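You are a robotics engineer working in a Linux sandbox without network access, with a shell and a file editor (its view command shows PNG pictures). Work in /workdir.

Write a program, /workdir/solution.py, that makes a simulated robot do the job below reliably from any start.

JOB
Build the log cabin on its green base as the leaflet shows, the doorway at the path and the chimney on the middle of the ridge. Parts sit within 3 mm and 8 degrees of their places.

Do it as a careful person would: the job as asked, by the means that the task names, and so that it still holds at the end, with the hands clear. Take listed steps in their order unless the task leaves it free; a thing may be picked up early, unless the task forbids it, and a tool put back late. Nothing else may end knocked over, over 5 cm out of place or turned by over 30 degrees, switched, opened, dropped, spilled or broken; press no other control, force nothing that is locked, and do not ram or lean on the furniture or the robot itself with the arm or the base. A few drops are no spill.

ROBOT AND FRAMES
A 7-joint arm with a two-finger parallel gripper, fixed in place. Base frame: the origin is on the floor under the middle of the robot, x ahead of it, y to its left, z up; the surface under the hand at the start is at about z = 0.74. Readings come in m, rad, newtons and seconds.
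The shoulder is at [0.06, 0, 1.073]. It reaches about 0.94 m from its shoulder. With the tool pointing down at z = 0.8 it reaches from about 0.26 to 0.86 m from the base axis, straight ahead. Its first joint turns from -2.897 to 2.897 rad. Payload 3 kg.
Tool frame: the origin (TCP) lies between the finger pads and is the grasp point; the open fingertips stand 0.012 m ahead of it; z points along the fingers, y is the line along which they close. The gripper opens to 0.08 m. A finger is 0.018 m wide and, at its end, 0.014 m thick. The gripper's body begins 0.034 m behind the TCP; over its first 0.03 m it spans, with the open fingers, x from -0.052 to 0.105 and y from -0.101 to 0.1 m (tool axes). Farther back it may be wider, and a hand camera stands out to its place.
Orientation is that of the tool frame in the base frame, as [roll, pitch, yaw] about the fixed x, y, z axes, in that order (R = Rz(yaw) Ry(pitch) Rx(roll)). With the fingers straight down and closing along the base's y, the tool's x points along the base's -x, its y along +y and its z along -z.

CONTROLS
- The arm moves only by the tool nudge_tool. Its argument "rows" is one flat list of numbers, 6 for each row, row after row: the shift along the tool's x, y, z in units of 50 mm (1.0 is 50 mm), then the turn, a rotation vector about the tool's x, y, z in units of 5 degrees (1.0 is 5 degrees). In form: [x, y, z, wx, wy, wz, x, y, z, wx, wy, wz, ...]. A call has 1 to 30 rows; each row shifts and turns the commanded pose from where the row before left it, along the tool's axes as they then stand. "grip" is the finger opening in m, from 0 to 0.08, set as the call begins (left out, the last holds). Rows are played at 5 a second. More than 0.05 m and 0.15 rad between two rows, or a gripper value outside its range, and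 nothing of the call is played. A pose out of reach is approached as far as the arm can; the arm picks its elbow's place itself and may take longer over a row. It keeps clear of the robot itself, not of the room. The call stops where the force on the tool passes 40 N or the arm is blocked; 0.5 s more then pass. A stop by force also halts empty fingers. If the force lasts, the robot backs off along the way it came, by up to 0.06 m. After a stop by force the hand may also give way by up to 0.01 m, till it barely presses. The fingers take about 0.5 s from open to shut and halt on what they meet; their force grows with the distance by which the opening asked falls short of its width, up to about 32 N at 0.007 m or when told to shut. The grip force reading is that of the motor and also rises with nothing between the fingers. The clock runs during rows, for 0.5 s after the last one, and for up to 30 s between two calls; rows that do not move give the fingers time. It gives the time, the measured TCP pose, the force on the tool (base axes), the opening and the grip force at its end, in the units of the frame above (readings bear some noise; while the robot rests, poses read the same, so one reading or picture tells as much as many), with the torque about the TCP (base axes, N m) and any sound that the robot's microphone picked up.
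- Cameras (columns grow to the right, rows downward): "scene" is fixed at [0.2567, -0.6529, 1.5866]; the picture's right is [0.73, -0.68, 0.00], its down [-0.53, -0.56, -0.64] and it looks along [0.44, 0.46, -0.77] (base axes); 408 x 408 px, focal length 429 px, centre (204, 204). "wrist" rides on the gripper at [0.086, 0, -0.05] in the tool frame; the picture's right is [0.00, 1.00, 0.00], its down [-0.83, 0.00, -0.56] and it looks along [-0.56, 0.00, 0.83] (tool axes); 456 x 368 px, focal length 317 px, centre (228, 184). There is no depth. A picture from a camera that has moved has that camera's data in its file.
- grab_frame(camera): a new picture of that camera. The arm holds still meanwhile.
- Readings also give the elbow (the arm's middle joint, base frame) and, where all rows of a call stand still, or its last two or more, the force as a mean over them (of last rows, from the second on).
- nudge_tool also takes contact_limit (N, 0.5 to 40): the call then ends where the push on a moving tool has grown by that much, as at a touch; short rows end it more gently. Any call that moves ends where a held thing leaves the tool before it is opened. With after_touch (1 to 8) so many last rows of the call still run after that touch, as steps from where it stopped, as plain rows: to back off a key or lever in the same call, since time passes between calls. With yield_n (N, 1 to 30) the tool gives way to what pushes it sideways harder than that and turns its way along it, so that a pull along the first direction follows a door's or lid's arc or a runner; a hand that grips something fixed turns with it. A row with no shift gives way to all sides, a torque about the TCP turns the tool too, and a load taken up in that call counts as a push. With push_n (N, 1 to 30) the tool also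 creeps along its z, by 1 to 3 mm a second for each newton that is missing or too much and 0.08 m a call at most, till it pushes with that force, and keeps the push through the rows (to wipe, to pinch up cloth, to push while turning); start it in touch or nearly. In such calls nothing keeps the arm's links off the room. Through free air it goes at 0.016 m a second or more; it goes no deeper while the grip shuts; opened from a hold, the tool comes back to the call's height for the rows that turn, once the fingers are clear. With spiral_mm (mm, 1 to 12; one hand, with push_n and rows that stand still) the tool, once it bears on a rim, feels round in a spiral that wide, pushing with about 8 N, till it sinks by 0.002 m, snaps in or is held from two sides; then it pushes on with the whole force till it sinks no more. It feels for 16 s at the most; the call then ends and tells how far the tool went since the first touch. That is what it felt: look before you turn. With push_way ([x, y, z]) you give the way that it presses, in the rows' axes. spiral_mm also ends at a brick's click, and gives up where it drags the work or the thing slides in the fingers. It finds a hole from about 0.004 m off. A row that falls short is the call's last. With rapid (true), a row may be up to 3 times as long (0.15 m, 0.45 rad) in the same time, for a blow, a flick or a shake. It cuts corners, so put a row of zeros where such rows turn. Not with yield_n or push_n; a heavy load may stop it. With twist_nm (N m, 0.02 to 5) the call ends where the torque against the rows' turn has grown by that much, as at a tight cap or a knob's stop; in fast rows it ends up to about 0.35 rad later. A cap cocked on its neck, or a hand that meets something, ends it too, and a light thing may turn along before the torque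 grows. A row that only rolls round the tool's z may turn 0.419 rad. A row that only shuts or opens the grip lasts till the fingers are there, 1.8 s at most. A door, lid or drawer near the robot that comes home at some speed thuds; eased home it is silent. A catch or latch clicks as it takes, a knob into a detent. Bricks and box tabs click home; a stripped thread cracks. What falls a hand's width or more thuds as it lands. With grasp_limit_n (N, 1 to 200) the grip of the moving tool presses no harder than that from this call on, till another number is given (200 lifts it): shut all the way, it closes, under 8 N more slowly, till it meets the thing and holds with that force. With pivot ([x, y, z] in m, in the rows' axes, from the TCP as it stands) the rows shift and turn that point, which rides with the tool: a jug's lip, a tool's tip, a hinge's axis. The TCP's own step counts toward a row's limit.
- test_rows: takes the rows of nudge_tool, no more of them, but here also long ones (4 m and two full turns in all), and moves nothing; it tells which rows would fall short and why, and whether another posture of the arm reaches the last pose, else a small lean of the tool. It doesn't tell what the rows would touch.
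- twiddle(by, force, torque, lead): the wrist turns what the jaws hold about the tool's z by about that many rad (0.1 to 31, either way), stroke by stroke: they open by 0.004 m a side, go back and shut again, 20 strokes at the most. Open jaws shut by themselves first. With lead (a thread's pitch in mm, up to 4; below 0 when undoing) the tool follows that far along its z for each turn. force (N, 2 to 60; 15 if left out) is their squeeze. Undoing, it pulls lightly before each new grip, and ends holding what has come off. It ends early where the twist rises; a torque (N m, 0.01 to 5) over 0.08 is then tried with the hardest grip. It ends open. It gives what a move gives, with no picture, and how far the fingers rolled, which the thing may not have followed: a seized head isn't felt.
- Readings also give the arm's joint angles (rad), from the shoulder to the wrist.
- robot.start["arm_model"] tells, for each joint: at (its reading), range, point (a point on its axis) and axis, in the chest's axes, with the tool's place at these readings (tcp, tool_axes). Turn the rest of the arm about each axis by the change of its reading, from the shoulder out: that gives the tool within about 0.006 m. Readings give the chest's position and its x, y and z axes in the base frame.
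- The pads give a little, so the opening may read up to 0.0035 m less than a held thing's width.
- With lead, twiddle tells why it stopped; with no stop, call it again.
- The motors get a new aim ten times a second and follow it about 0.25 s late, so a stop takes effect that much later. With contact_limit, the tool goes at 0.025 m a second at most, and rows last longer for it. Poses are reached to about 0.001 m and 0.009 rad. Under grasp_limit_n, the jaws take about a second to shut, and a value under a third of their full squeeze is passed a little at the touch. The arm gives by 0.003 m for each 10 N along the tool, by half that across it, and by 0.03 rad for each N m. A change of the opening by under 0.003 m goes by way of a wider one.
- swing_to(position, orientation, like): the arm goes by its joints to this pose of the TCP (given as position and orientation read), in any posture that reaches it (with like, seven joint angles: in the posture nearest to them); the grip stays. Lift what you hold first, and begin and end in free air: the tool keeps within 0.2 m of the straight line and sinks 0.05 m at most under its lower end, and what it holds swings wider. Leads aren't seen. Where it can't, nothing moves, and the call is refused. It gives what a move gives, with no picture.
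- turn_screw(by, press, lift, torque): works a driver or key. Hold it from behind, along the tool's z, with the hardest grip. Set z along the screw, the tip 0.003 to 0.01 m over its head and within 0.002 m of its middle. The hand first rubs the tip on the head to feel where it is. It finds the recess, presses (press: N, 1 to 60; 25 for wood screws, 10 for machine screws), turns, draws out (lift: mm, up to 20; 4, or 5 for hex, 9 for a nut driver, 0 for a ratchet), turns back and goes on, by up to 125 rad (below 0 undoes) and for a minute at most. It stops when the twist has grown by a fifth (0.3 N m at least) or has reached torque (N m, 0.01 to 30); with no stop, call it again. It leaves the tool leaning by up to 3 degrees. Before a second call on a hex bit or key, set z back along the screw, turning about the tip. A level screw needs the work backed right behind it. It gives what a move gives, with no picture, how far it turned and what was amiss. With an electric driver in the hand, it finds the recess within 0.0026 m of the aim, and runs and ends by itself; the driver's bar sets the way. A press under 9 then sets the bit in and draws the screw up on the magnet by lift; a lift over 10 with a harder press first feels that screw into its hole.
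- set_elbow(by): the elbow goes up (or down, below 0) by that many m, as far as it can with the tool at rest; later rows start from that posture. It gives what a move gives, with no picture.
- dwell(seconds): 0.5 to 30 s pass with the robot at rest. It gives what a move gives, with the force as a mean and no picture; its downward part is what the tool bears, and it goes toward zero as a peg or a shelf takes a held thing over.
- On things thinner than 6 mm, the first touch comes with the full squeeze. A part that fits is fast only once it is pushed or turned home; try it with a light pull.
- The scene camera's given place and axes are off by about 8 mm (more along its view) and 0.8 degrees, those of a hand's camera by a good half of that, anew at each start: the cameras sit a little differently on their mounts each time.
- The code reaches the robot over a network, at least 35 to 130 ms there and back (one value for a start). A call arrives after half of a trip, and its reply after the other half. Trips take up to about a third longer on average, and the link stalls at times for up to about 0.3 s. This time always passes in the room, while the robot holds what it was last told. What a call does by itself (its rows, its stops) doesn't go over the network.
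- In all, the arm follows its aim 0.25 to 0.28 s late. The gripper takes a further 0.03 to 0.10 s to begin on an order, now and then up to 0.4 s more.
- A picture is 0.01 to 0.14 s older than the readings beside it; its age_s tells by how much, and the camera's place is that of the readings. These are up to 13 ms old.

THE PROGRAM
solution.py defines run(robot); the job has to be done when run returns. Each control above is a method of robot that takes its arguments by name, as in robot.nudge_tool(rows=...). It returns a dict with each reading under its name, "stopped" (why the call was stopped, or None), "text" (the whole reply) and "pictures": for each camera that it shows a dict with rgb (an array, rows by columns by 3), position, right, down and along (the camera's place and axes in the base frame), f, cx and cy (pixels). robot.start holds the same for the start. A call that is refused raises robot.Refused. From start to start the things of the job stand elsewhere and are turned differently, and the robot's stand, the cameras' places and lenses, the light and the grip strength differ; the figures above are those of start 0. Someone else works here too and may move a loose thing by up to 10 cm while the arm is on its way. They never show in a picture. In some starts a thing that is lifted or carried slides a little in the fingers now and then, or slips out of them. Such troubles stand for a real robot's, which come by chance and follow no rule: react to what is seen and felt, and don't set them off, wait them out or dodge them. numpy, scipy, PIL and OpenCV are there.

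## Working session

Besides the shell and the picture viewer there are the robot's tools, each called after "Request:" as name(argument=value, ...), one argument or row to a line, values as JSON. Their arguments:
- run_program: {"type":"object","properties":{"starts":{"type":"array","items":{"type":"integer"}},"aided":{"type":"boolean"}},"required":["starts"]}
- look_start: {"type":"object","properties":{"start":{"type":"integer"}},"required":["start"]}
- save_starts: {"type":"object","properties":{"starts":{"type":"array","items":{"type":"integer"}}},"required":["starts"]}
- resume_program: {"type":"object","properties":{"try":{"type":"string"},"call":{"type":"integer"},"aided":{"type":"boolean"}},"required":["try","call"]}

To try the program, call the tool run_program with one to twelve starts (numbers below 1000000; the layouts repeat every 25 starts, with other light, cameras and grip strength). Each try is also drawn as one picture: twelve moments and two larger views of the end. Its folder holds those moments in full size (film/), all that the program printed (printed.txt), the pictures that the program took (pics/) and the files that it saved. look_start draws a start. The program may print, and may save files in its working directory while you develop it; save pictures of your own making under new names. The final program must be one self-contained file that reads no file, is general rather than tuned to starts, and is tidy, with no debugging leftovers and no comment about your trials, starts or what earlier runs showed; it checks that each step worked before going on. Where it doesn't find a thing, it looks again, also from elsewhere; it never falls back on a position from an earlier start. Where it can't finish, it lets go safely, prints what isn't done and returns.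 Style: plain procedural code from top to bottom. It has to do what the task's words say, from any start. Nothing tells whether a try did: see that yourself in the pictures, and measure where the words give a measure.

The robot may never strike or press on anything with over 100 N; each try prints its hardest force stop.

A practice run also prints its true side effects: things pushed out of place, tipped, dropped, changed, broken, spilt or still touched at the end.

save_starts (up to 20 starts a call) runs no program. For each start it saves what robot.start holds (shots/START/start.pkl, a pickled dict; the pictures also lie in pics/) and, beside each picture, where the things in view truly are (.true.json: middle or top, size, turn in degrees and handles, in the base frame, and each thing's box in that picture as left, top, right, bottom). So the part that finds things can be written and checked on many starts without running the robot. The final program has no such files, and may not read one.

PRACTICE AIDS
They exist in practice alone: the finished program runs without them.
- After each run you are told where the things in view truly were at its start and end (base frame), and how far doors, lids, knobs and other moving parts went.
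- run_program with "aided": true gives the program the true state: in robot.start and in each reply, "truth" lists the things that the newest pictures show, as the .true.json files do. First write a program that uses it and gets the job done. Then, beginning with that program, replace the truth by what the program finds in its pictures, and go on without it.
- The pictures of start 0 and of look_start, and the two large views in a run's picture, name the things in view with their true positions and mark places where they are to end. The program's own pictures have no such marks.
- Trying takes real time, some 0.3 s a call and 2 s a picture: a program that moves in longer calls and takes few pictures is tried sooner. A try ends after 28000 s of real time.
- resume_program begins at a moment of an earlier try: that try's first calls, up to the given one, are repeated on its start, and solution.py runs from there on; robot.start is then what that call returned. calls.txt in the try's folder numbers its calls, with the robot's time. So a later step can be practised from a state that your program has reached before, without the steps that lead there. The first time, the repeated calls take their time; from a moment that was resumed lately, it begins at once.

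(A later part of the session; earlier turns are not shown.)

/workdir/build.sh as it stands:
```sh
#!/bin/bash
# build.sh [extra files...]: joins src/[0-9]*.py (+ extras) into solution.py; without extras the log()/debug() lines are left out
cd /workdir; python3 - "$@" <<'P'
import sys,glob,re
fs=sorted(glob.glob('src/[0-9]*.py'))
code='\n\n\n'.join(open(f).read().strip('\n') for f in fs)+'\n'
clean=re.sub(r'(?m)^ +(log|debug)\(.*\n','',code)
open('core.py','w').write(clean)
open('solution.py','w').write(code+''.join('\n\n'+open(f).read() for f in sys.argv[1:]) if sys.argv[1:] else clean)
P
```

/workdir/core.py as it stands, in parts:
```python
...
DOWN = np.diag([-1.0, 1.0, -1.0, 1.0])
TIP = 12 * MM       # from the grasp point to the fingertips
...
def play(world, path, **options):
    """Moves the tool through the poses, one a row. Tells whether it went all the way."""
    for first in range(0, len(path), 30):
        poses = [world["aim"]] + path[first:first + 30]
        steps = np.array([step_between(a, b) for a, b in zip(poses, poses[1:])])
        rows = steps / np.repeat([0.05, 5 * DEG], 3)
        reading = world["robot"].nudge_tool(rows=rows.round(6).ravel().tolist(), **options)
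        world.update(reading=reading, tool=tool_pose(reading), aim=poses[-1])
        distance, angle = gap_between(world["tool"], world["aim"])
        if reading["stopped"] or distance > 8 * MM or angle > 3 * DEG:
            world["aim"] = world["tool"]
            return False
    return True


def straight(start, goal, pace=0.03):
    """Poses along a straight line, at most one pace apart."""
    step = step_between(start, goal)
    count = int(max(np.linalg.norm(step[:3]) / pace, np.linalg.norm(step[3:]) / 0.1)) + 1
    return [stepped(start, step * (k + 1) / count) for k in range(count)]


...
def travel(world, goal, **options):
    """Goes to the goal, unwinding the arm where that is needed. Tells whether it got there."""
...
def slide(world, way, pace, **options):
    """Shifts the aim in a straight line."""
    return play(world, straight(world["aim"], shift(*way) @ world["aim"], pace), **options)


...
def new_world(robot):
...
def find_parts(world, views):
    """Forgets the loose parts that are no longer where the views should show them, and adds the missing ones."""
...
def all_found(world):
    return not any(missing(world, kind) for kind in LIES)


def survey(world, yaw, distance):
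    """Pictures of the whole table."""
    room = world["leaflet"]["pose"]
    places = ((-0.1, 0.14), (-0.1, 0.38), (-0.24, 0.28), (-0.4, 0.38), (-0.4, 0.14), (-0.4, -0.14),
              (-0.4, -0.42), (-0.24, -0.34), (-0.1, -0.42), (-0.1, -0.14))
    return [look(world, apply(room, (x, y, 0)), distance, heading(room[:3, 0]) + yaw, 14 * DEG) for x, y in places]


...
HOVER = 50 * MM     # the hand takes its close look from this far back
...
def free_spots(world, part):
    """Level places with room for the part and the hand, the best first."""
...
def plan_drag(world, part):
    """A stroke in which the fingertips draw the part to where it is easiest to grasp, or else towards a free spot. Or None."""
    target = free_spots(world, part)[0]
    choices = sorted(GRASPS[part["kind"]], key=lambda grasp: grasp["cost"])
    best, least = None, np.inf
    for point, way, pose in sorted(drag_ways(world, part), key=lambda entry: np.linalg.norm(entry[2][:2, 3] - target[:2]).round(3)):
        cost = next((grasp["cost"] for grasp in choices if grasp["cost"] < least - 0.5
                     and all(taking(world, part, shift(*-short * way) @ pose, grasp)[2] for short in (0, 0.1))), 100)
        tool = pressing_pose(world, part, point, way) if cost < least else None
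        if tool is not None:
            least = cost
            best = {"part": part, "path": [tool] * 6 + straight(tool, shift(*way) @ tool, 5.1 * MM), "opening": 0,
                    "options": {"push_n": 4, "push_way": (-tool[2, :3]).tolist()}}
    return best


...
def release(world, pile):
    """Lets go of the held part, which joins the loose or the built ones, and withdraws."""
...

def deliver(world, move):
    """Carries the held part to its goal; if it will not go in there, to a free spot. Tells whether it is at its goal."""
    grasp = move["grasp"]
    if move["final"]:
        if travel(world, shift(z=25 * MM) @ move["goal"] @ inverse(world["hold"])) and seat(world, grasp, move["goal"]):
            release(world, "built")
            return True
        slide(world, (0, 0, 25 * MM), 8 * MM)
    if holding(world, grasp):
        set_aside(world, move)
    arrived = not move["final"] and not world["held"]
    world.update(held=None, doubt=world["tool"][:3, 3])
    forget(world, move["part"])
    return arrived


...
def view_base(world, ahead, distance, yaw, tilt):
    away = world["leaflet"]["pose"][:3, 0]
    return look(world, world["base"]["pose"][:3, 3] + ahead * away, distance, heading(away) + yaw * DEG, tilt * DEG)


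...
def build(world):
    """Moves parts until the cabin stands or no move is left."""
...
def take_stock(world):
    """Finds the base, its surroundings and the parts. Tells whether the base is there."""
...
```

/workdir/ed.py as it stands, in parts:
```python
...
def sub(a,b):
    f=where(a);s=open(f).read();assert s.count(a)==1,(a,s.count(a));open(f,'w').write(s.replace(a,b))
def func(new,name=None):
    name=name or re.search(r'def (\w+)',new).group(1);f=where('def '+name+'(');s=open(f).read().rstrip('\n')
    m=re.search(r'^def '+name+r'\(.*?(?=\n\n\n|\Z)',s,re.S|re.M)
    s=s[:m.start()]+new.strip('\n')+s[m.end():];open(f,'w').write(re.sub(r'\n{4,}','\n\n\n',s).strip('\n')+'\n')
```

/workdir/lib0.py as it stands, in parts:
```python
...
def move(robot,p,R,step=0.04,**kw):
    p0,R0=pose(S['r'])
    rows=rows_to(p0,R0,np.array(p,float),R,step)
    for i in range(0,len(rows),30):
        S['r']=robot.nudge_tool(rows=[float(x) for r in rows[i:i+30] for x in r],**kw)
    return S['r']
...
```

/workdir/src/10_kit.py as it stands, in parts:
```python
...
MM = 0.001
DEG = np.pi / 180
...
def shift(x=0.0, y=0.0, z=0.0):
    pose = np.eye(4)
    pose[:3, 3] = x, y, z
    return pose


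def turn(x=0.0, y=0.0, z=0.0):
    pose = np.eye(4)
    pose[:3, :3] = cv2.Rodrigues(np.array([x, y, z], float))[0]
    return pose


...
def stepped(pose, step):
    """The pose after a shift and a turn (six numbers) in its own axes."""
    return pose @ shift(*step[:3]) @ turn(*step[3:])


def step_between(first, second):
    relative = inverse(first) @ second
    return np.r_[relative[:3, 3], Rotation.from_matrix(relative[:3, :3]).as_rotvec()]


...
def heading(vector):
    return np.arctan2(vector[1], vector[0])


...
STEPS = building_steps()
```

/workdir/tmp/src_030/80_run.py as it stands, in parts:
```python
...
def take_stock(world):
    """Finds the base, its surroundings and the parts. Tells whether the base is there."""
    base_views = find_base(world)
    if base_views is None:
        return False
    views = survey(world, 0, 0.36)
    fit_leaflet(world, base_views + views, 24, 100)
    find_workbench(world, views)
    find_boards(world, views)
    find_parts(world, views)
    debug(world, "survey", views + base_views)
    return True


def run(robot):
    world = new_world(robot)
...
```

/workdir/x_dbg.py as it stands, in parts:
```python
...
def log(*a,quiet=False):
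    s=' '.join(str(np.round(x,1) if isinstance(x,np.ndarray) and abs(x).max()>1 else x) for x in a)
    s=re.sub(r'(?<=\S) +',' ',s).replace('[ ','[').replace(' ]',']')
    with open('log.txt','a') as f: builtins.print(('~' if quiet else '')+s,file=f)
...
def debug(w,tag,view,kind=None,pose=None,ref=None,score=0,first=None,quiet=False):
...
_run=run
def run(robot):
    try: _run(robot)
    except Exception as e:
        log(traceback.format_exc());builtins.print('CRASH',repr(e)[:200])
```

```bash
cd /workdir && cat src/50_find.py
```

```text
# ---------------------------------------------------------------- finding the loose parts

CELL = 2 * MM
PLAN_X = np.arange(-280, 96) * CELL
PLAN_Y = np.arange(-330, 270) * CELL


def ground(world, points, things=()):
    """Height of the table, or of the highest board, lawn or other given thing, under each point."""
    heights = np.zeros(len(points))
    level = points * (1, 1, 0) + (0, 0, world["table"])
    far = 1000
    for solids, pose in [(SHAPES["base"]["hull"][:1], world["base"]["pose"])] + hulls(world["boards"] + list(things)):
        back = inverse(pose)
        hits = first_hit(solids, apply(back, (0, 0, world["table"] + far)), apply(back, level))
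        heights = np.maximum(heights, far * (1 - hits))
    return world["table"] + heights


def make_plan(world, views, height, hiders=()):
    """A plan of the table at a height over the ground: its points, and where and how well each view shows them."""
    xs, ys = (axis[::2] + CELL / 2 for axis in (PLAN_X, PLAN_Y))
    points = apply(world["leaflet"]["pose"], grid(xs, ys, (0,)))
    points[:, 2] = ground(world, points) + height
    hiders = hulls([world["leaflet"], world["base"]] + world["built"] + list(hiders))
    layers = []
    for view in views:
        rays = view["camera"][:3, 3] - points
        weight = in_sight(view, points - rays * height / rays[:, 2:], hiders) * (rays[:, 2] / np.linalg.norm(rays, axis=1)) ** 6
        layers.append(np.c_[project(view, points), weight].reshape(len(xs), -1, 3))
    return {"points": cv2.resize(points.reshape(len(xs), -1, 3), None, fx=2, fy=2), "layers": layers}


def plan_map(plan, images):
    """The images, one for each of the plan's views, merged into one seen from above."""
    total, weights = 0, 1e-4
    for image, layer in zip(images, plan["layers"]):
        layer = cv2.resize(layer, None, fx=2, fy=2)
        total, weights = total + pick_pixels(image, layer[..., :2]) * layer[..., 2], weights + layer[..., 2]
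    return (total / weights).astype(np.float32)


def missing(world, kind):
    """How many parts of this kind are neither built in nor found."""
    return sum(step == kind for step, _ in STEPS) - sum(thing["kind"] == kind for thing in world["loose"] + world["built"])


def find_workbench(world, views):
    """Finds the line where the grey table ends on the right."""
    grey = plan_map(make_plan(world, views, 0), [view["maps"]["grey"] for view in views])
    lines = grid(np.arange(-0.63, -0.5, MM), np.arange(-0.15, 0.15, 0.003))
    rows = np.nonzero((PLAN_X > -0.52) & (PLAN_X < -0.05))[0][::4]
    cells = np.dstack(np.broadcast_arrays((lines[:, :1] + lines[:, 1:] * PLAN_X[rows] - PLAN_Y[0]) / CELL, rows))
    y, yaw = lines[np.argmax((pick_pixels(grey, cells + (1.5, 0)) - pick_pixels(grey, cells - (1.5, 0))).sum(1))]
    world["workbench"]["pose"] = world["leaflet"]["pose"] @ shift(y=y) @ turn(z=yaw)


def find_boards(world, views):
    plan = make_plan(world, views, BOARD * MM, [world["workbench"]])
    brown = plan_map(plan, [view["maps"]["board"] for view in views]) > 0.6
    brown = cv2.morphologyEx(brown.astype(np.uint8), cv2.MORPH_OPEN, np.ones((5, 5)))
    count, labels = cv2.connectedComponents(cv2.dilate(brown, np.ones((21, 21))))
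    for label in range(1, count):
        points = plan["points"][(labels == label) & (brown > 0)]
        (x, y), (length, width), angle = cv2.minAreaRect((points[:, :2] / MM).astype(np.float32))
        if min(length, width) > 150:
            slab = [box(-length / 2, length / 2, -width / 2, width / 2, -BOARD, 0, "board")]
            pose = shift(x * MM, y * MM, world["table"] + BOARD * MM) @ turn(z=angle * DEG)
            world["boards"].append({"kind": "board", "shape": make_shape(slab, slab, ()), "pose": pose})


def level_pose(world, shape, place, yaw, lie):
    """The shape in this lie, on the ground as high as it is at the place."""
    rise = ground(world, place[None])[0] - apply(lie, shape["corners"])[:, 2].min()
    return shift(*place[:2], rise) @ turn(z=yaw) @ lie


def resting(world, shape, pose, things=()):
    """The pose in which the shape comes to rest, tilted where it lies across an edge or on the things."""
    points = apply(pose, shape["samples"][:, 0])
    arms = points - pose[:3, 3]
    rise, about_x, about_y = linprog((1, 0, 0), np.c_[-np.ones(len(arms)), -arms[:, 1], arms[:, 0]],
                                     points[:, 2] - ground(world, points, things),
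                                     bounds=[(-1, 1), (-0.3, 0.3), (-0.3, 0.3)]).x
    return shift(*pose[:3, 3] + (0, 0, rise)) @ turn(about_x, about_y) @ shift(*-pose[:3, 3]) @ pose


def neighbours(world, shape, place, ignore=None):
    """The base and the parts, as far as they lie near the shape at this place."""
    return [thing for thing in [world["base"]] + world["loose"] + world["built"] if thing is not ignore
            and np.linalg.norm((thing["pose"][:3, 3] - place)[:2]) < shape["radius"] + thing["shape"]["radius"] + 0.05]


def footprint(shape, turning):
    """A pattern that answers to the shape, seen from above, with a free margin round it."""
    half = int(shape["radius"] / CELL) + 6
    inside = np.zeros((2 * half + 1, 2 * half + 1), np.uint8)
    corners = cv2.convexHull(np.round(8 * (apply(turning, shape["corners"])[:, 1::-1] / CELL + half)).astype(np.int32))
    cv2.fillConvexPoly(inside, corners, 1, shift=3)
    near, far = (cv2.dilate(inside, cv2.getStructuringElement(cv2.MORPH_ELLIPSE, (k, k))) for k in (3, 11))
    return (inside / inside.sum() - 0.6 * (far - near) / (far - near).sum()).astype(np.float32)


def candidates(world, plan, image, shape):
    """Places and yaws where the plan's image looks like the shape, the best first."""
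    best, yaws = np.zeros((2, *image.shape), np.float32)
    for yaw in np.arange(0, np.pi, 5 * MM / shape["radius"]):
        answer = cv2.filter2D(image, -1, footprint(shape, turn(z=yaw)), borderType=cv2.BORDER_CONSTANT)
        yaws[answer > best] = yaw + heading(world["leaflet"]["pose"][:3, 0])
        best = np.maximum(best, answer)
    peaks = (best == cv2.dilate(best, np.ones((7, 7)))) & (best > 0.25)
    order = np.argsort(-best[peaks])
    return zip(plan["points"][peaks][order], yaws[peaks][order])


def best_fit(world, kind, guesses, views, reaches, ignore=None):
    """The score and the pose with which a part of this kind fits the views best, starting from each guess."""
    shape = SHAPES[kind]
    views = [view for view in views if in_sight(view, apply(guesses[0], shape["samples"][::9, 0])).mean() > 0.2]
    hiders = hulls(neighbours(world, shape, guesses[0][:3, 3], ignore))
    fits = [fit_closely(shape, guess, views, reaches, leeway(20, 20, 2.5, 2, 2, 15, inverse(guess)), hiders)
            for k, guess in enumerate(guesses) if not any(np.allclose(guess, other, atol=MM) for other in guesses[:k])]
    return max(fits, key=lambda entry: entry[0])


def find_coloured(world, views, plan, kind):
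    """Adds the missing parts of this kind that the views show."""
    shape = SHAPES[kind]
    image = plan_map(plan, [view["maps"][shape["colours"][0]] * unexplained(view, hulls(world["loose"])) for view in views])
    known, misses = len(world["loose"]), 0
    for place, yaw in candidates(world, plan, image, shape):
        if missing(world, kind) == 0 or misses > 5:
            break
        if all(outside(solid, apply(inverse(pose), place[None])) > 7 * MM
               for solids, pose in hulls(world["loose"][known:]) for solid in solids):
            guesses = [level_pose(world, shape, place, yaw, lie) for lie in LIES[kind]]
            guesses += [resting(world, shape, guess, things) for things in ([], neighbours(world, shape, place)) for guess in guesses]
            score, pose = best_fit(world, kind, guesses, views, (14, 9, 6, 4, 2))
            if score > 0.5:
                world["loose"].append(make_thing(kind, pose))
            else:
                misses += 1
            log("   seen" if score > 0.5 else "   miss", kind, pose[:3, 3] / MM, round(score, 2), quiet=score > 0.65 and not world["built"])


def grey_edges(world, view):
    """Sharp edges of grey surfaces that belong to no known thing."""
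    mask = unexplained(view, hulls(world["loose"] + world["built"] + [world["leaflet"]]))
    for thing in world["boards"] + [world["base"]]:
        off = unexplained(view, hulls([thing]))
        mask &= off | cv2.erode(1 - off, np.ones((17, 17)))
    fine = abs(cv2.GaussianBlur(view["light"], (0, 0), 0.8) - cv2.GaussianBlur(view["light"], (0, 0), 2.5))
    return ramp(fine, 0.015, 0.08) * cv2.erode(np.float32(view["maps"]["grey"]) * mask, np.ones((3, 3)))


def chimney_guesses(world, views, place):
    """The poses near the place in which the chimney's outline runs along the most edges."""
    shape = SHAPES["chimney"]
    views = [view for view in views if in_sight(view, place[None])[0]]
    steps = grid(np.arange(-24, 25, 1.5), np.arange(-24, 25, 1.5), (0,)) * MM
    found = []
    for lie, last in zip(LIES["chimney"], (180, 180, 360, 360)):
        found += [scan(shape, level_pose(world, shape, place, yaw * DEG, lie), views, steps) for yaw in range(0, last, 12)]
    found.sort(key=lambda entry: -entry[0])
    return [guess for _, pose in found[:5] for guess in (pose, resting(world, shape, pose))]


def find_chimney(world, views, plan):
    """Adds the chimney, which is as grey as the table, if the views show it."""
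    image = plan_map(plan, [grey_edges(world, view) for view in views])
    image = cv2.GaussianBlur(image, (0, 0), 9)
    xx, xy, yy = (cv2.Sobel(image, -1, 2 - k, k) * 20 for k in range(3))
    spots = -(xx + yy) / 2 - np.hypot((xx - yy) / 2, xy)
    rows, columns = np.nonzero((spots == cv2.dilate(spots, np.ones((15, 15)))) & (spots > 0.005))
    for k in np.argsort(-spots[rows, columns])[:6]:
        guesses = chimney_guesses(world, views, plan["points"][rows[k], columns[k]])
        score, pose = best_fit(world, "chimney", guesses, views, (4, 3, 2))
        log("   chim", round(spots[rows[k], columns[k]], 3), pose[:3, 3] / MM, round(score, 2))
        if score > 0.72:
            world["loose"].append(make_thing("chimney", pose))
            return
```

```bash
cd /workdir && python3 - <<'E'
from ed import *
sub('''    """Moves the tool through the poses, one a row. Tells whether it went all the way."""
''','''    """Moves the tool through the poses, one a row. Tells whether it went all the way."""
    path = [pose for a, b in zip([world["aim"]] + path, path) for pose in straight(a, b, 0.049, 0.148)]
''')
func('''def straight(start, goal, pace=0.03, angle=0.1):
    """Poses along a straight line, at most one pace and one angle apart."""
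    step = step_between(start, goal)
    count = int(max(np.linalg.norm(step[:3]) / pace, np.linalg.norm(step[3:]) / angle)) + 1
    return [stepped(start, step * (k + 1) / count) for k in range(count)]
''')
sub('''"options": {"push_n": 4, "push_way": (-tool[2, :3]).tolist()}}''','''"options": {"push_n": 4, "push_way": (-tool[2, :3]).tolist(), "contact_limit": 15}}''')
sub('''def deliver(world, move):''','''def let_go(world):
    """Puts down a part that sits in the fingers in an unknown way, feeling for the table on a free spot."""
    part = world["held"]
    spot = free_spots(world, part)[0]
    height = 2 * part["shape"]["radius"] + HOVER
    if travel(world, shift(*spot) @ shift(z=height) @ turn(z=heading(spot)) @ DOWN):
        slide(world, (0, 0, TIP + 2 * MM - height), 4 * MM, contact_limit=3)
    release(world, "loose")


def deliver(world, move):''')
sub('''    arrived = not move["final"] and not world["held"]
''','''    arrived = not move["final"] and not world["held"]
    if world["held"] and world["reading"]["gripper_width"] > 2 * MM:
        let_go(world)
''')
func('''def run(robot):
    world = new_world(robot)
    try:
        if take_stock(world):
            build(world)
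            view_base(world, 0, 0.35, 80, 28)
        else:
            print("The base was not found.")
    except robot.Refused as refusal:
        print("A move was refused:", refusal)
        log("REFUSED", traceback.format_exc())
        if world["held"]:
            let_go(world)
    debug(world, "finish", None)
    if len(world["built"]) == len(STEPS):
        print("The cabin is built.")
    else:
        print("Not done. Still to be placed:", ", ".join(kind for kind, _ in STEPS[len(world["built"]):]))
''')
sub('''    debug(world, "survey", views + base_views)
''','''    debug(world, "survey", views + base_views)
    if not all_found(world):
        find_parts(world, survey(world, 70 * DEG, 0.3))
    log("found", len(world["loose"]), "mount", step_between(np.eye(4), world["mount"]) / U, world["base"]["pose"][:3, 3] / MM)
''')
E
grep -n "def stepped" -A8 src/10_kit.py; grep -n "def step_between" -A6 src/10_kit.py; grep -h DROPPED 0[23]*/log.txt 2>/dev/null | grep -v '^~' | head -30; ls 030_start30; ./build.sh x_dbg.py; timeout 500 python3 fake.py 3 | tail -3
```

```text
42:def stepped(pose, step):
43-    """The pose after a shift and a turn (six numbers) in its own axes."""
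44-    return pose @ shift(*step[:3]) @ turn(*step[3:])
45-
46-
47-def step_between(first, second):
48-    relative = inverse(first) @ second
49-    return np.r_[relative[:3, 3], Rotation.from_matrix(relative[:3, :3]).as_rotvec()]
50-
47:def step_between(first, second):
48-    relative = inverse(first) @ second
49-    return np.r_[relative[:3, 3], Rotation.from_matrix(relative[:3, :3]).as_rotvec()]
50-
51-
52-def gap_between(first, second):
53-    """Distance and angle between two poses."""ls: cannot access '030_start30': No such file or directory
Traceback (most recent call last):
  File "/workdir/fake.py", line 96, in <module>
    r=Fake(int(sys.argv[1]),eval(sys.argv[2]) if len(sys.argv)>2 else ());t=time.time()
  File "/workdir/fake.py", line 10, in __init__
    d=pickle.load(open(f'/workdir/tmp/lay{lay}.pkl','rb'));s.rng=np.random.default_rng(seed)
                  ~~~~^^^^^^^^^^^^^^^^^^^^^^^^^^^^^^^^^^^
FileNotFoundError: [Errno 2] No such file or directory: '/workdir/tmp/lay3.pkl'
```

```bash
cd /workdir && ls tmp/lay*.pkl; grep -h DROPPED runs/0[23]*/log.txt 2>/dev/null | grep -v '^~' | head -30; L=$(ls tmp/lay*.pkl | head -1 | tr -dc 0-9); timeout 500 python3 fake.py $L | tail -3
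```

```text
tmp/lay15.pkl
tmp/lay16.pkl
tmp/lay19.pkl
tmp/lay2.pkl
tmp/lay21.pkl
tmp/lay24.pkl
tmp/lay4.pkl
tmp/lay5.pkl
tmp/lay7.pkl
tmp/lay8.pkl
   DROPPED 643.7 [738.2 -230.2 830.9] 0.0003
   DROPPED 492.5 [711.5 294.2 817.3] 0.0
   DROPPED 693.3 [629. 217.8 874.9] 0.0
   DROPPED 729.3 [620.4 95.3 878.1] 0.0001
   DROPPED 1002.5 [657.9 -294.1 926.2] 0.0002
   DROPPED 248.9 [682.6 192.9 821.6] 0.0
   DROPPED 689.6 [622.1 -401.3 902.8] 0.0
   DROPPED 793.5 [656.5 -77.9 942.] 0.0002
   DROPPED 589.7 [214.6 597.2 879.9] 0.0
   DROPPED 622.1 [767.7 234.8 874.6] 0.0001
   DROPPED 660.5 [686.2 56.7 877.] 0.0
   DROPPED 905.3 [666.2 -302.4 805.3] 0.0
   DROPPED 944.0 [669. -60.4 909.9] 0.0
   DROPPED 415.9 [675.4 -64.3 866.8] 0.0
   DROPPED 817.9 [692.6 14.4 816.] 0.0
The cabin is built.
FAKE: 564 s 285 calls 0.9 1.0 0.7 0.5 0.7 0.2 0.5 0.7 0.7 0.4 0.7 1.1 0.3 1.1 1.1 0.7 0.3 0.1 0.4
real 56 MB 322
```

Request:
run_program(
  starts=[52,66,61,50,51,53,54,57,58,60],
)

```text
start 52: the program ran to its end; ended at 1510 s after 839 calls; force stops 1, the hardest at 40 N; side effects: none; picture: runs/033_start52/film.png
truly, at the start (base frame, m): cabin base middle [0.627, 0.016, 0.757], turned -88.0 degrees; side wall log middle [0.427, 0.357, 0.755], turned -176.0 degrees; side wall log middle [0.553, 0.315, 0.759], turned -93.0 degrees; side wall log middle [0.598, 0.313, 0.759], turned -93.0 degrees; side wall log middle [0.642, 0.311, 0.759], turned -93.0 degrees; side wall log middle [0.687, 0.308, 0.759], turned -93.0 degrees; side wall log middle [0.732, 0.306, 0.759], turned -93.0 degrees; door log middle [0.458, 0.142, 0.747], turned -59.0 degrees; end wall log middle [0.507, -0.179, 0.759], turned -90.0 degrees; door log middle [0.57, 0.156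, 0.759], turned -120.0 degrees; end wall log middle [0.552, -0.179, 0.759], turned -90.0 degrees; door log middle [0.66, 0.141, 0.759], turned 16.0 degrees; end wall log middle [0.603, -0.157, 0.759], turned 102.0 degrees; door log middle [0.716, 0.178, 0.759], turned 122.0 degrees; end wall log middle [0.642, -0.179, 0.759], turned -90.0 degrees; cabin gable middle [0.789, -0.183, 0.759], turned -98.0 degrees
truly, at the end (base frame, m): cabin base middle [0.627, 0.006, 0.757], turned -91.0 degrees; side wall log middle [0.322, 0.131, 0.75], turned -68.0 degrees; side wall log middle [0.382, 0.332, 0.75], turned -49.0 degrees; side wall log middle [0.643, 0.046, 0.783], turned 179.0 degrees; side wall log middle [0.645, -0.209, 0.781], turned -108.0 degrees; side wall log middle [0.578, -0.265, 0.759], turned 33.0 degrees; side wall log middle [0.641, -0.034, 0.783], turned 179.0 degrees; door log middle [0.57, -0.034, 0.793], turned 89.0 degrees; end wall log middle [0.564, -0.188, 0.759], turned -108.0 degrees; door log middle [0.57, -0.033, 0.774], turned 89.0 degrees; end wall log middle [0.713, 0.004, 0.774], turned -91.0 degrees; door log middle [0.572, 0.047, 0.774], turned -91.0 degrees; end wall log middle [0.455, 0.036, 0.747], turned 67.0 degrees; door log middle [0.579, -0.109, 0.756], turned -49.0 degrees; end wall log middle [0.613, 0.118, 0.754], turned -169.0 degrees; cabin gable middle [0.789, -0.183, 0.759], turned -98.0 degrees
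Not done. Still to be placed: door log, end log, side log, side log, end log, end log, side log, side log, gable, gable, roof panel, roof panel, chimney

start 66: the program ran to its end; ended at 3040 s after 1448 calls; force stops 0; side effects: none; picture: runs/033_start66/film.png
truly, at the start (base frame, m): cabin base middle [0.692, 0.019, 0.757], turned -94.0 degrees; side wall log middle [0.496, 0.349, 0.756], turned 29.0 degrees; side wall log middle [0.603, 0.313, 0.759], turned -90.0 degrees; side wall log middle [0.648, 0.313, 0.759], turned -90.0 degrees; side wall log middle [0.693, 0.313, 0.759], turned -90.0 degrees; side wall log middle [0.738, 0.313, 0.759], turned -90.0 degrees; side wall log middle [0.837, 0.404, 0.747], turned -63.0 degrees; door log middle [0.588, 0.183, 0.759], turned -25.0 degrees; end wall log middle [0.491, -0.147, 0.75], turned -101.0 degrees; door log middle [0.639, 0.169, 0.759], turned -90.0 degrees; end wall log middle [0.589, -0.192, 0.759], turned 67.0 degrees; door log middle [0.747, 0.183, 0.759], turned -22.0 degrees; end wall log middle [0.647, -0.179, 0.759], turned -90.0 degrees; door log middle [0.803, 0.159, 0.759], turned 68.0 degrees; end wall log middle [0.692, -0.179, 0.759], turned -90.0 degrees; cabin gable middle [0.739, -0.166, 0.77], turned -86.0 degrees
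truly, at the end (base frame, m): cabin base middle [0.692, 0.019, 0.757], turned -94.0 degrees; side wall log middle [0.704, -0.022, 0.803], turned -4.0 degrees; side wall log middle [0.709, 0.058, 0.803], turned 176.0 degrees; side wall log middle [0.391, 0.338, 0.83], turned -80.0 degrees; side wall log middle [0.704, -0.022, 0.783], turned 176.0 degrees; side wall log middle [0.71, 0.058, 0.783], turned 176.0 degrees; side wall log middle [0.866, 0.253, 0.747], turned -75.0 degrees; door log middle [0.639, 0.063, 0.774], turned -94.0 degrees; end wall log middle [0.636, 0.023, 0.812], turned -94.0 degrees; door log middle [0.633, -0.017, 0.793], turned -94.0 degrees; end wall log middle [0.778, 0.013, 0.774], turned 86.0 degrees; door log middle [0.633, -0.017, 0.774], turned -93.0 degrees; end wall log middle [0.778, 0.014, 0.793], turned -94.0 degrees; door log middle [0.639, 0.063, 0.793], turned 86.0 degrees; end wall log middle [0.777, 0.013, 0.812], turned -94.0 degrees; cabin gable middle [0.739, -0.166, 0.77], turned -86.0 degrees
Not done. Still to be placed: side log, side log, gable, gable, roof panel, roof panel, chimney

start 61: the program ran to its end; ended at 974 s after 505 calls; force stops 0; side effects: none; picture: runs/033_start61/film.png
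truly, at the start (base frame, m): cabin base middle [0.679, 0.018, 0.757], turned -86.0 degrees; side wall log middle [0.464, 0.289, 0.754], turned -155.0 degrees; side wall log middle [0.591, 0.316, 0.759], turned -86.0 degrees; side wall log middle [0.636, 0.319, 0.759], turned -86.0 degrees; side wall log middle [0.681, 0.322, 0.759], turned -86.0 degrees; side wall log middle [0.74, 0.338, 0.759], turned -72.0 degrees; side wall log middle [0.82, 0.323, 0.747], turned -88.0 degrees; door log middle [0.532, 0.217, 0.755], turned 159.0 degrees; end wall log middle [0.488, -0.21, 0.754], turned 161.0 degrees; door log middle [0.614, 0.181, 0.759], turned -47.0 degrees; end wall log middle [0.597, -0.195, 0.759], turned -87.0 degrees; door log middle [0.712, 0.163, 0.759], turned 18.0 degrees; end wall log middle [0.642, -0.193, 0.759], turned -87.0 degrees; door log middle [0.795, 0.192, 0.759], turned 61.0 degrees; end wall log middle [0.687, -0.191, 0.759], turned -87.0 degrees; cabin gable middle [0.38, -0.262, 0.762], turned 117.0 degrees
truly, at the end (base frame, m): cabin base middle [0.679, 0.018, 0.757], turned -86.0 degrees; side wall log middle [0.691, 0.059, 0.803], turned -176.0 degrees; side wall log middle [0.696, -0.021, 0.803], turned -176.0 degrees; side wall log middle [0.691, 0.059, 0.783], turned -176.0 degrees; side wall log middle [0.697, -0.021, 0.783], turned -176.0 degrees; side wall log middle [0.696, -0.021, 0.822], turned -177.0 degrees; side wall log middle [0.64, 0.284, 0.839], turned 144.0 degrees; door log middle [0.62, 0.055, 0.793], turned 94.0 degrees; end wall log middle [0.764, 0.023, 0.812], turned -86.0 degrees; door log middle [0.62, 0.055, 0.774], turned -86.0 degrees; end wall log middle [0.765, 0.024, 0.793], turned -86.0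 degrees; end wall log middle [0.623, 0.015, 0.812], turned -86.0 degrees; end wall log middle [0.764, 0.024, 0.774], turned -86.0 degrees; cabin gable middle [0.38, -0.262, 0.762], turned 117.0 degrees; roof panel middle [0.695, -0.32, 0.76], turned 3.0 degrees; cabin gable middle [0.777, -0.186, 0.77], turned -87.0 degrees
Not done. Still to be placed: side log, gable, gable, roof panel, roof panel, chimney

start 50: the program ran to its end; ended at 809 s after 507 calls; force stops 0; side effects: none; picture: runs/033_start50/film.png
truly, at the start (base frame, m): cabin base middle [0.694, -0.036, 0.757], turned -92.0 degrees; side wall log middle [0.533, 0.307, 0.758], turned -108.0 degrees; side wall log middle [0.603, 0.265, 0.759], turned -91.0 degrees; side wall log middle [0.648, 0.264, 0.759], turned -91.0 degrees; side wall log middle [0.693, 0.264, 0.759], turned -91.0 degrees; side wall log middle [0.738, 0.263, 0.759], turned -91.0 degrees; side wall log middle [0.858, 0.253, 0.755], turned 35.0 degrees; door log middle [0.566, 0.156, 0.759], turned 115.0 degrees; end wall log middle [0.5, -0.203, 0.75], turned 102.0 degrees; door log middle [0.619, 0.124, 0.759], turned 0.0 degrees; end wall log middle [0.602, -0.229, 0.759], turned -90.0 degrees; door log middle [0.699, 0.12, 0.759], turned -91.0 degrees; end wall log middle [0.647, -0.229, 0.759], turned -90.0 degrees; door log middle [0.753, 0.129, 0.759], turned 56.0 degrees; end wall log middle [0.692, -0.229, 0.759], turned -90.0 degrees; cabin gable middle [0.737, -0.229, 0.77], turned -90.0 degrees
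truly, at the end (base frame, m): cabin base middle [0.694, -0.036, 0.757], turned -92.0 degrees; side wall log middle [0.711, 0.004, 0.803], turned 178.0 degrees; side wall log middle [0.709, -0.075, 0.822], turned 178.0 degrees; side wall log middle [0.709, -0.076, 0.803], turned 178.0 degrees; side wall log middle [0.709, -0.076, 0.783], turned 178.0 degrees; side wall log middle [0.711, 0.004, 0.783], turned 178.0 degrees; side wall log middle [0.711, 0.005, 0.822], turned -2.0 degrees; door log middle [0.638, -0.074, 0.793], turned 88.0 degrees; end wall log middle [0.639, -0.033, 0.812], turned 89.0 degrees; door log middle [0.64, 0.006, 0.793], turned -92.0 degrees; end wall log middle [0.78, -0.038, 0.774], turned -92.0 degrees; door log middle [0.637, -0.074, 0.774], turned -92.0 degrees; end wall log middle [0.781, -0.038, 0.793], turned -91.0 degrees; door log middle [0.64, 0.006, 0.774], turned 88.0 degrees; end wall log middle [0.781, -0.038, 0.812], turned -91.0 degrees; cabin gable middle [0.781, -0.037, 0.843], turned -92.0 degrees
The cabin is built.

start 51: the program ran to its end; ended at 727 s after 458 calls; force stops 0; side effects: none; picture: runs/033_start51/film.png
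truly, at the start (base frame, m): cabin base middle [0.67, 0.015, 0.757], turned -90.0 degrees; side wall log middle [0.395, 0.274, 0.75], turned 83.0 degrees; side wall log middle [0.593, 0.328, 0.759], turned -89.0 degrees; side wall log middle [0.638, 0.328, 0.759], turned -89.0 degrees; side wall log middle [0.683, 0.329, 0.759], turned -89.0 degrees; side wall log middle [0.728, 0.329, 0.759], turned -89.0 degrees; side wall log middle [0.773, 0.33, 0.759], turned -89.0 degrees; door log middle [0.47, 0.124, 0.75], turned 148.0 degrees; end wall log middle [0.46, -0.095, 0.75], turned 69.0 degrees; door log middle [0.622, 0.161, 0.759], turned -31.0 degrees; end wall log middle [0.603, -0.179, 0.759], turned -90.0 degrees; door log middle [0.677, 0.159, 0.759], turned -70.0 degrees; end wall log middle [0.648, -0.179, 0.759], turned -90.0 degrees; door log middle [0.733, 0.159, 0.759], turned -165.0 degrees; end wall log middle [0.693, -0.179, 0.759], turned -90.0 degrees; cabin gable middle [0.412, -0.241, 0.762], turned 97.0 degrees
truly, at the end (base frame, m): cabin base middle [0.67, 0.015, 0.757], turned -90.0 degrees; side wall log middle [0.686, 0.055, 0.803], turned 0.0 degrees; side wall log middle [0.685, -0.025, 0.803], turned -180.0 degrees; side wall log middle [0.685, 0.055, 0.783], turned 180.0 degrees; side wall log middle [0.685, -0.025, 0.783], turned 180.0 degrees; side wall log middle [0.685, -0.024, 0.822], turned 180.0 degrees; side wall log middle [0.685, 0.056, 0.822], turned 180.0 degrees; door log middle [0.614, -0.025, 0.793], turned 90.0 degrees; end wall log middle [0.756, 0.014, 0.793], turned 90.0 degrees; door log middle [0.614, 0.055, 0.793], turned -90.0 degrees; end wall log middle [0.614, 0.015, 0.812], turned -90.0 degrees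; door log middle [0.614, -0.025, 0.774], turned -90.0 degrees; end wall log middle [0.756, 0.015, 0.812], turned -90.0 degrees; door log middle [0.615, 0.055, 0.774], turned 90.0 degrees; end wall log middle [0.756, 0.015, 0.774], turned -90.0 degrees; cabin gable middle [0.756, 0.016, 0.843], turned 90.0 degrees
The cabin is built.

start 53: the program ran to its end; ended at 969 s after 576 calls; force stops 0; side effects: none; picture: runs/033_start53/film.png
truly, at the start (base frame, m): cabin base middle [0.688, -0.037, 0.757], turned -84.0 degrees; side wall log middle [0.488, 0.258, 0.756], turned 174.0 degrees; side wall log middle [0.601, 0.275, 0.759], turned -92.0 degrees; side wall log middle [0.645, 0.274, 0.759], turned -92.0 degrees; side wall log middle [0.69, 0.273, 0.759], turned -92.0 degrees; side wall log middle [0.735, 0.271, 0.759], turned -92.0 degrees; side wall log middle [0.78, 0.27, 0.759], turned -92.0 degrees; door log middle [0.48, 0.146, 0.75], turned 78.0 degrees; end wall log middle [0.557, -0.229, 0.759], turned -90.0 degrees; door log middle [0.603, 0.119, 0.759], turned -141.0 degrees; end wall log middle [0.602, -0.25, 0.759], turned 96.0 degrees; door log middle [0.695, 0.128, 0.759], turned -92.0 degrees; end wall log middle [0.647, -0.229, 0.759], turned -90.0 degrees; door log middle [0.757, 0.127, 0.759], turned -92.0 degrees; end wall log middle [0.692, -0.229, 0.759], turned -90.0 degrees; cabin gable middle [0.466, -0.186, 0.762], turned -68.0 degrees
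truly, at the end (base frame, m): cabin base middle [0.688, -0.037, 0.757], turned -84.0 degrees; side wall log middle [0.699, 0.004, 0.803], turned 6.0 degrees; side wall log middle [0.707, -0.076, 0.822], turned -174.0 degrees; side wall log middle [0.706, -0.076, 0.803], turned -174.0 degrees; side wall log middle [0.707, -0.076, 0.783], turned -174.0 degrees; side wall log middle [0.699, 0.003, 0.783], turned -174.0 degrees; side wall log middle [0.699, 0.004, 0.822], turned -174.0 degrees; door log middle [0.628, -0.003, 0.793], turned 95.0 degrees; end wall log middle [0.632, -0.043, 0.812], turned -84.0 degrees; door log middle [0.636, -0.083, 0.793], turned 96.0 degrees; end wall log middle [0.774, -0.03, 0.793], turned 96.0 degrees; door log middle [0.636, -0.083, 0.774], turned -84.0 degrees; end wall log middle [0.773, -0.029, 0.812], turned -85.0 degrees; door log middle [0.628, -0.003, 0.774], turned -84.0 degrees; end wall log middle [0.773, -0.029, 0.774], turned -84.0 degrees; cabin gable middle [0.773, -0.029, 0.843], turned 96.0 degrees
The cabin is built.

start 54: the program ran to its end; ended at 5180 s after 2605 calls; force stops 0; side effects: none; picture: runs/033_start54/film.png
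truly, at the start (base frame, m): cabin base middle [0.62, -0.085, 0.757], turned -90.0 degrees; side wall log middle [0.436, 0.223, 0.755], turned -160.0 degrees; side wall log middle [0.553, 0.213, 0.759], turned -90.0 degrees; side wall log middle [0.598, 0.213, 0.759], turned -90.0 degrees; side wall log middle [0.643, 0.213, 0.759], turned -90.0 degrees; side wall log middle [0.688, 0.213, 0.759], turned -90.0 degrees; side wall log middle [0.733, 0.213, 0.759], turned -90.0 degrees; door log middle [0.473, 0.064, 0.755], turned -12.0 degrees; end wall log middle [0.49, -0.237, 0.759], turned 123.0 degrees; door log middle [0.605, 0.037, 0.759], turned -3.0 degrees; end wall log middle [0.552, -0.279, 0.759], turned -90.0 degrees; door log middle [0.704, 0.089, 0.759], turned 124.0 degrees; end wall log middle [0.599, -0.295, 0.759], turned 80.0 degrees; door log middle [0.772, 0.093, 0.75], turned 88.0 degrees; end wall log middle [0.642, -0.279, 0.759], turned -90.0 degrees; cabin gable middle [0.687, -0.279, 0.77], turned -90.0 degrees
truly, at the end (base frame, m): cabin base middle [0.62, -0.085, 0.757], turned -90.0 degrees; side wall log middle [0.322, -0.384, 0.75], turned -140.0 degrees; side wall log middle [0.553, 0.213, 0.759], turned -90.0 degrees; side wall log middle [0.598, 0.213, 0.759], turned -90.0 degrees; side wall log middle [0.635, -0.125, 0.783], turned -180.0 degrees; side wall log middle [0.688, 0.213, 0.759], turned -90.0 degrees; side wall log middle [0.733, 0.213, 0.759], turned -90.0 degrees; door log middle [0.558, 0.098, 0.759], turned 13.0 degrees; end wall log middle [0.706, -0.085, 0.774], turned -90.0 degrees; door log middle [0.564, -0.045, 0.774], turned -90.0 degrees; end wall log middle [0.552, -0.279, 0.759], turned -90.0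 degrees; door log middle [0.704, 0.089, 0.759], turned 124.0 degrees; end wall log middle [0.599, -0.295, 0.759], turned 80.0 degrees; door log middle [0.564, -0.125, 0.774], turned 90.0 degrees; end wall log middle [0.642, -0.279, 0.759], turned -90.0 degrees; cabin gable middle [0.687, -0.279, 0.77], turned -90.0 degrees
Not done. Still to be placed: side log, side log, door log, door log, end log, side log, side log, end log, end log, side log, side log, gable, gable, roof panel, roof panel, chimney

start 57: the program ran to its end; ended at 957 s after 562 calls; force stops 0; side effects: none; picture: runs/033_start57/film.png
truly, at the start (base frame, m): cabin base middle [0.608, -0.089, 0.757], turned -86.0 degrees; side wall log middle [0.478, 0.237, 0.758], turned 118.0 degrees; side wall log middle [0.552, 0.218, 0.759], turned -91.0 degrees; side wall log middle [0.597, 0.217, 0.759], turned -91.0 degrees; side wall log middle [0.639, 0.248, 0.759], turned -97.0 degrees; side wall log middle [0.687, 0.216, 0.759], turned -91.0 degrees; side wall log middle [0.796, 0.258, 0.755], turned 45.0 degrees; door log middle [0.493, 0.102, 0.759], turned 31.0 degrees; end wall log middle [0.507, -0.279, 0.759], turned -90.0 degrees; door log middle [0.573, 0.058, 0.759], turned 144.0 degrees; end wall log middle [0.552, -0.279, 0.759], turned -90.0 degrees; door log middle [0.632, 0.086, 0.759], turned -101.0 degrees; end wall log middle [0.597, -0.279, 0.759], turned -90.0 degrees; door log middle [0.694, 0.058, 0.759], turned -91.0 degrees; end wall log middle [0.642, -0.279, 0.759], turned -90.0 degrees; cabin gable middle [0.416, -0.269, 0.762], turned 90.0 degrees
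truly, at the end (base frame, m): cabin base middle [0.608, -0.089, 0.757], turned -86.0 degrees; side wall log middle [0.625, -0.129, 0.803], turned 3.0 degrees; side wall log middle [0.626, -0.128, 0.783], turned -177.0 degrees; side wall log middle [0.62, -0.049, 0.822], turned -176.0 degrees; side wall log middle [0.625, -0.129, 0.822], turned -176.0 degrees; side wall log middle [0.621, -0.048, 0.783], turned -177.0 degrees; side wall log middle [0.62, -0.049, 0.803], turned 3.0 degrees; door log middle [0.55, -0.052, 0.793], turned -86.0 degrees; end wall log middle [0.552, -0.093, 0.812], turned -86.0 degrees; door log middle [0.555, -0.132, 0.793], turned 93.0 degrees; end wall log middle [0.694, -0.084, 0.793], turned -86.0 degrees; door log middle [0.555, -0.132, 0.774], turned -86.0 degrees; end wall log middle [0.694, -0.084, 0.812], turned -86.0 degrees; door log middle [0.55, -0.053, 0.774], turned -87.0 degrees; end wall log middle [0.694, -0.084, 0.774], turned -86.0 degrees; cabin gable middle [0.694, -0.085, 0.843], turned 94.0 degrees
The cabin is built.

start 58: the program ran to its end; ended at 753 s after 464 calls; force stops 0; side effects: none; picture: runs/033_start58/film.png
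truly, at the start (base frame, m): cabin base middle [0.624, -0.094, 0.757], turned -87.0 degrees; side wall log middle [0.553, 0.213, 0.759], turned -90.0 degrees; side wall log middle [0.598, 0.213, 0.759], turned -90.0 degrees; side wall log middle [0.648, 0.273, 0.759], turned -88.0 degrees; side wall log middle [0.688, 0.213, 0.759], turned -90.0 degrees; side wall log middle [0.733, 0.213, 0.759], turned -90.0 degrees; end wall log middle [0.475, -0.298, 0.757], turned -143.0 degrees; door log middle [0.58, 0.086, 0.759], turned 92.0 degrees; end wall log middle [0.553, -0.279, 0.759], turned -90.0 degrees; door log middle [0.627, 0.055, 0.759], turned -3.0 degrees; end wall log middle [0.598, -0.279, 0.759], turned -90.0 degrees; door log middle [0.757, 0.085, 0.755], turned 18.0 degrees; end wall log middle [0.643, -0.279, 0.759], turned -90.0 degrees; cabin gable middle [0.688, -0.279, 0.77], turned -90.0 degrees; roof panel middle [0.644, -0.409, 0.76], turned 0.0 degrees; cabin gable middle [0.733, -0.279, 0.77], turned -90.0 degrees
truly, at the end (base frame, m): cabin base middle [0.624, -0.094, 0.757], turned -87.0 degrees; side wall log middle [0.641, -0.133, 0.803], turned -177.0 degrees; side wall log middle [0.641, -0.133, 0.783], turned -177.0 degrees; side wall log middle [0.638, -0.053, 0.783], turned -177.0 degrees; side wall log middle [0.641, -0.134, 0.822], turned -177.0 degrees; side wall log middle [0.637, -0.054, 0.822], turned -177.0 degrees; side wall log middle [0.637, -0.053, 0.803], turned -177.0 degrees; door log middle [0.57, -0.136, 0.793], turned -87.0 degrees; end wall log middle [0.71, -0.09, 0.793], turned -88.0 degrees; door log middle [0.57, -0.136, 0.774], turned 92.0 degrees; end wall log middle [0.568, -0.097, 0.812], turned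 -88.0 degrees; door log middle [0.566, -0.057, 0.774], turned -88.0 degrees; end wall log middle [0.71, -0.09, 0.774], turned -87.0 degrees; door log middle [0.567, -0.057, 0.793], turned 93.0 degrees; end wall log middle [0.71, -0.091, 0.812], turned -88.0 degrees; cabin gable middle [0.71, -0.09, 0.843], turned -87.0 degrees
The cabin is built.

start 60: the program ran to its end; ended at 949 s after 557 calls; force stops 0; side effects: none; picture: runs/033_start60/film.png
truly, at the start (base frame, m): cabin base middle [0.493, 0.519, 0.757], turned -40.0 degrees; side wall log middle [0.101, 0.573, 0.75], turned 18.0 degrees; side wall log middle [0.24, 0.683, 0.759], turned -45.0 degrees; side wall log middle [0.272, 0.715, 0.759], turned -45.0 degrees; side wall log middle [0.304, 0.746, 0.759], turned -45.0 degrees; side wall log middle [0.336, 0.778, 0.759], turned -45.0 degrees; side wall log middle [0.367, 0.81, 0.759], turned -45.0 degrees; door log middle [0.255, 0.5, 0.75], turned -19.0 degrees; end wall log middle [0.437, 0.26, 0.75], turned 112.0 degrees; door log middle [0.305, 0.573, 0.759], turned 89.0 degrees; end wall log middle [0.576, 0.357, 0.759], turned 143.0 degrees; door log middle [0.402, 0.641, 0.759], turned 31.0 degrees; end wall log middle [0.62, 0.367, 0.759], turned -45.0 degrees; door log middle [0.479, 0.707, 0.759], turned 172.0 degrees; end wall log middle [0.652, 0.398, 0.759], turned -45.0 degrees; cabin gable middle [0.683, 0.43, 0.77], turned -45.0 degrees
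truly, at the end (base frame, m): cabin base middle [0.493, 0.519, 0.757], turned -40.0 degrees; side wall log middle [0.472, 0.557, 0.783], turned -130.0 degrees; side wall log middle [0.534, 0.505, 0.803], turned -130.0 degrees; side wall log middle [0.534, 0.505, 0.783], turned -130.0 degrees; side wall log middle [0.472, 0.557, 0.803], turned -130.0 degrees; side wall log middle [0.534, 0.506, 0.822], turned -130.0 degrees; side wall log middle [0.472, 0.557, 0.822], turned -130.0 degrees; door log middle [0.427, 0.502, 0.774], turned -40.0 degrees; end wall log middle [0.549, 0.586, 0.774], turned 140.0 degrees; door log middle [0.488, 0.451, 0.793], turned -40.0 degrees; end wall log middle [0.458, 0.476, 0.812], turned 140.0 degrees; door log middle [0.489, 0.451, 0.774], turned -40.0 degrees; end wall log middle [0.548, 0.586, 0.812], turned -40.0 degrees; door log middle [0.427, 0.502, 0.793], turned 140.0 degrees; end wall log middle [0.548, 0.586, 0.793], turned -40.0 degrees; cabin gable middle [0.548, 0.586, 0.843], turned -40.0 degrees
The cabin is built.
```

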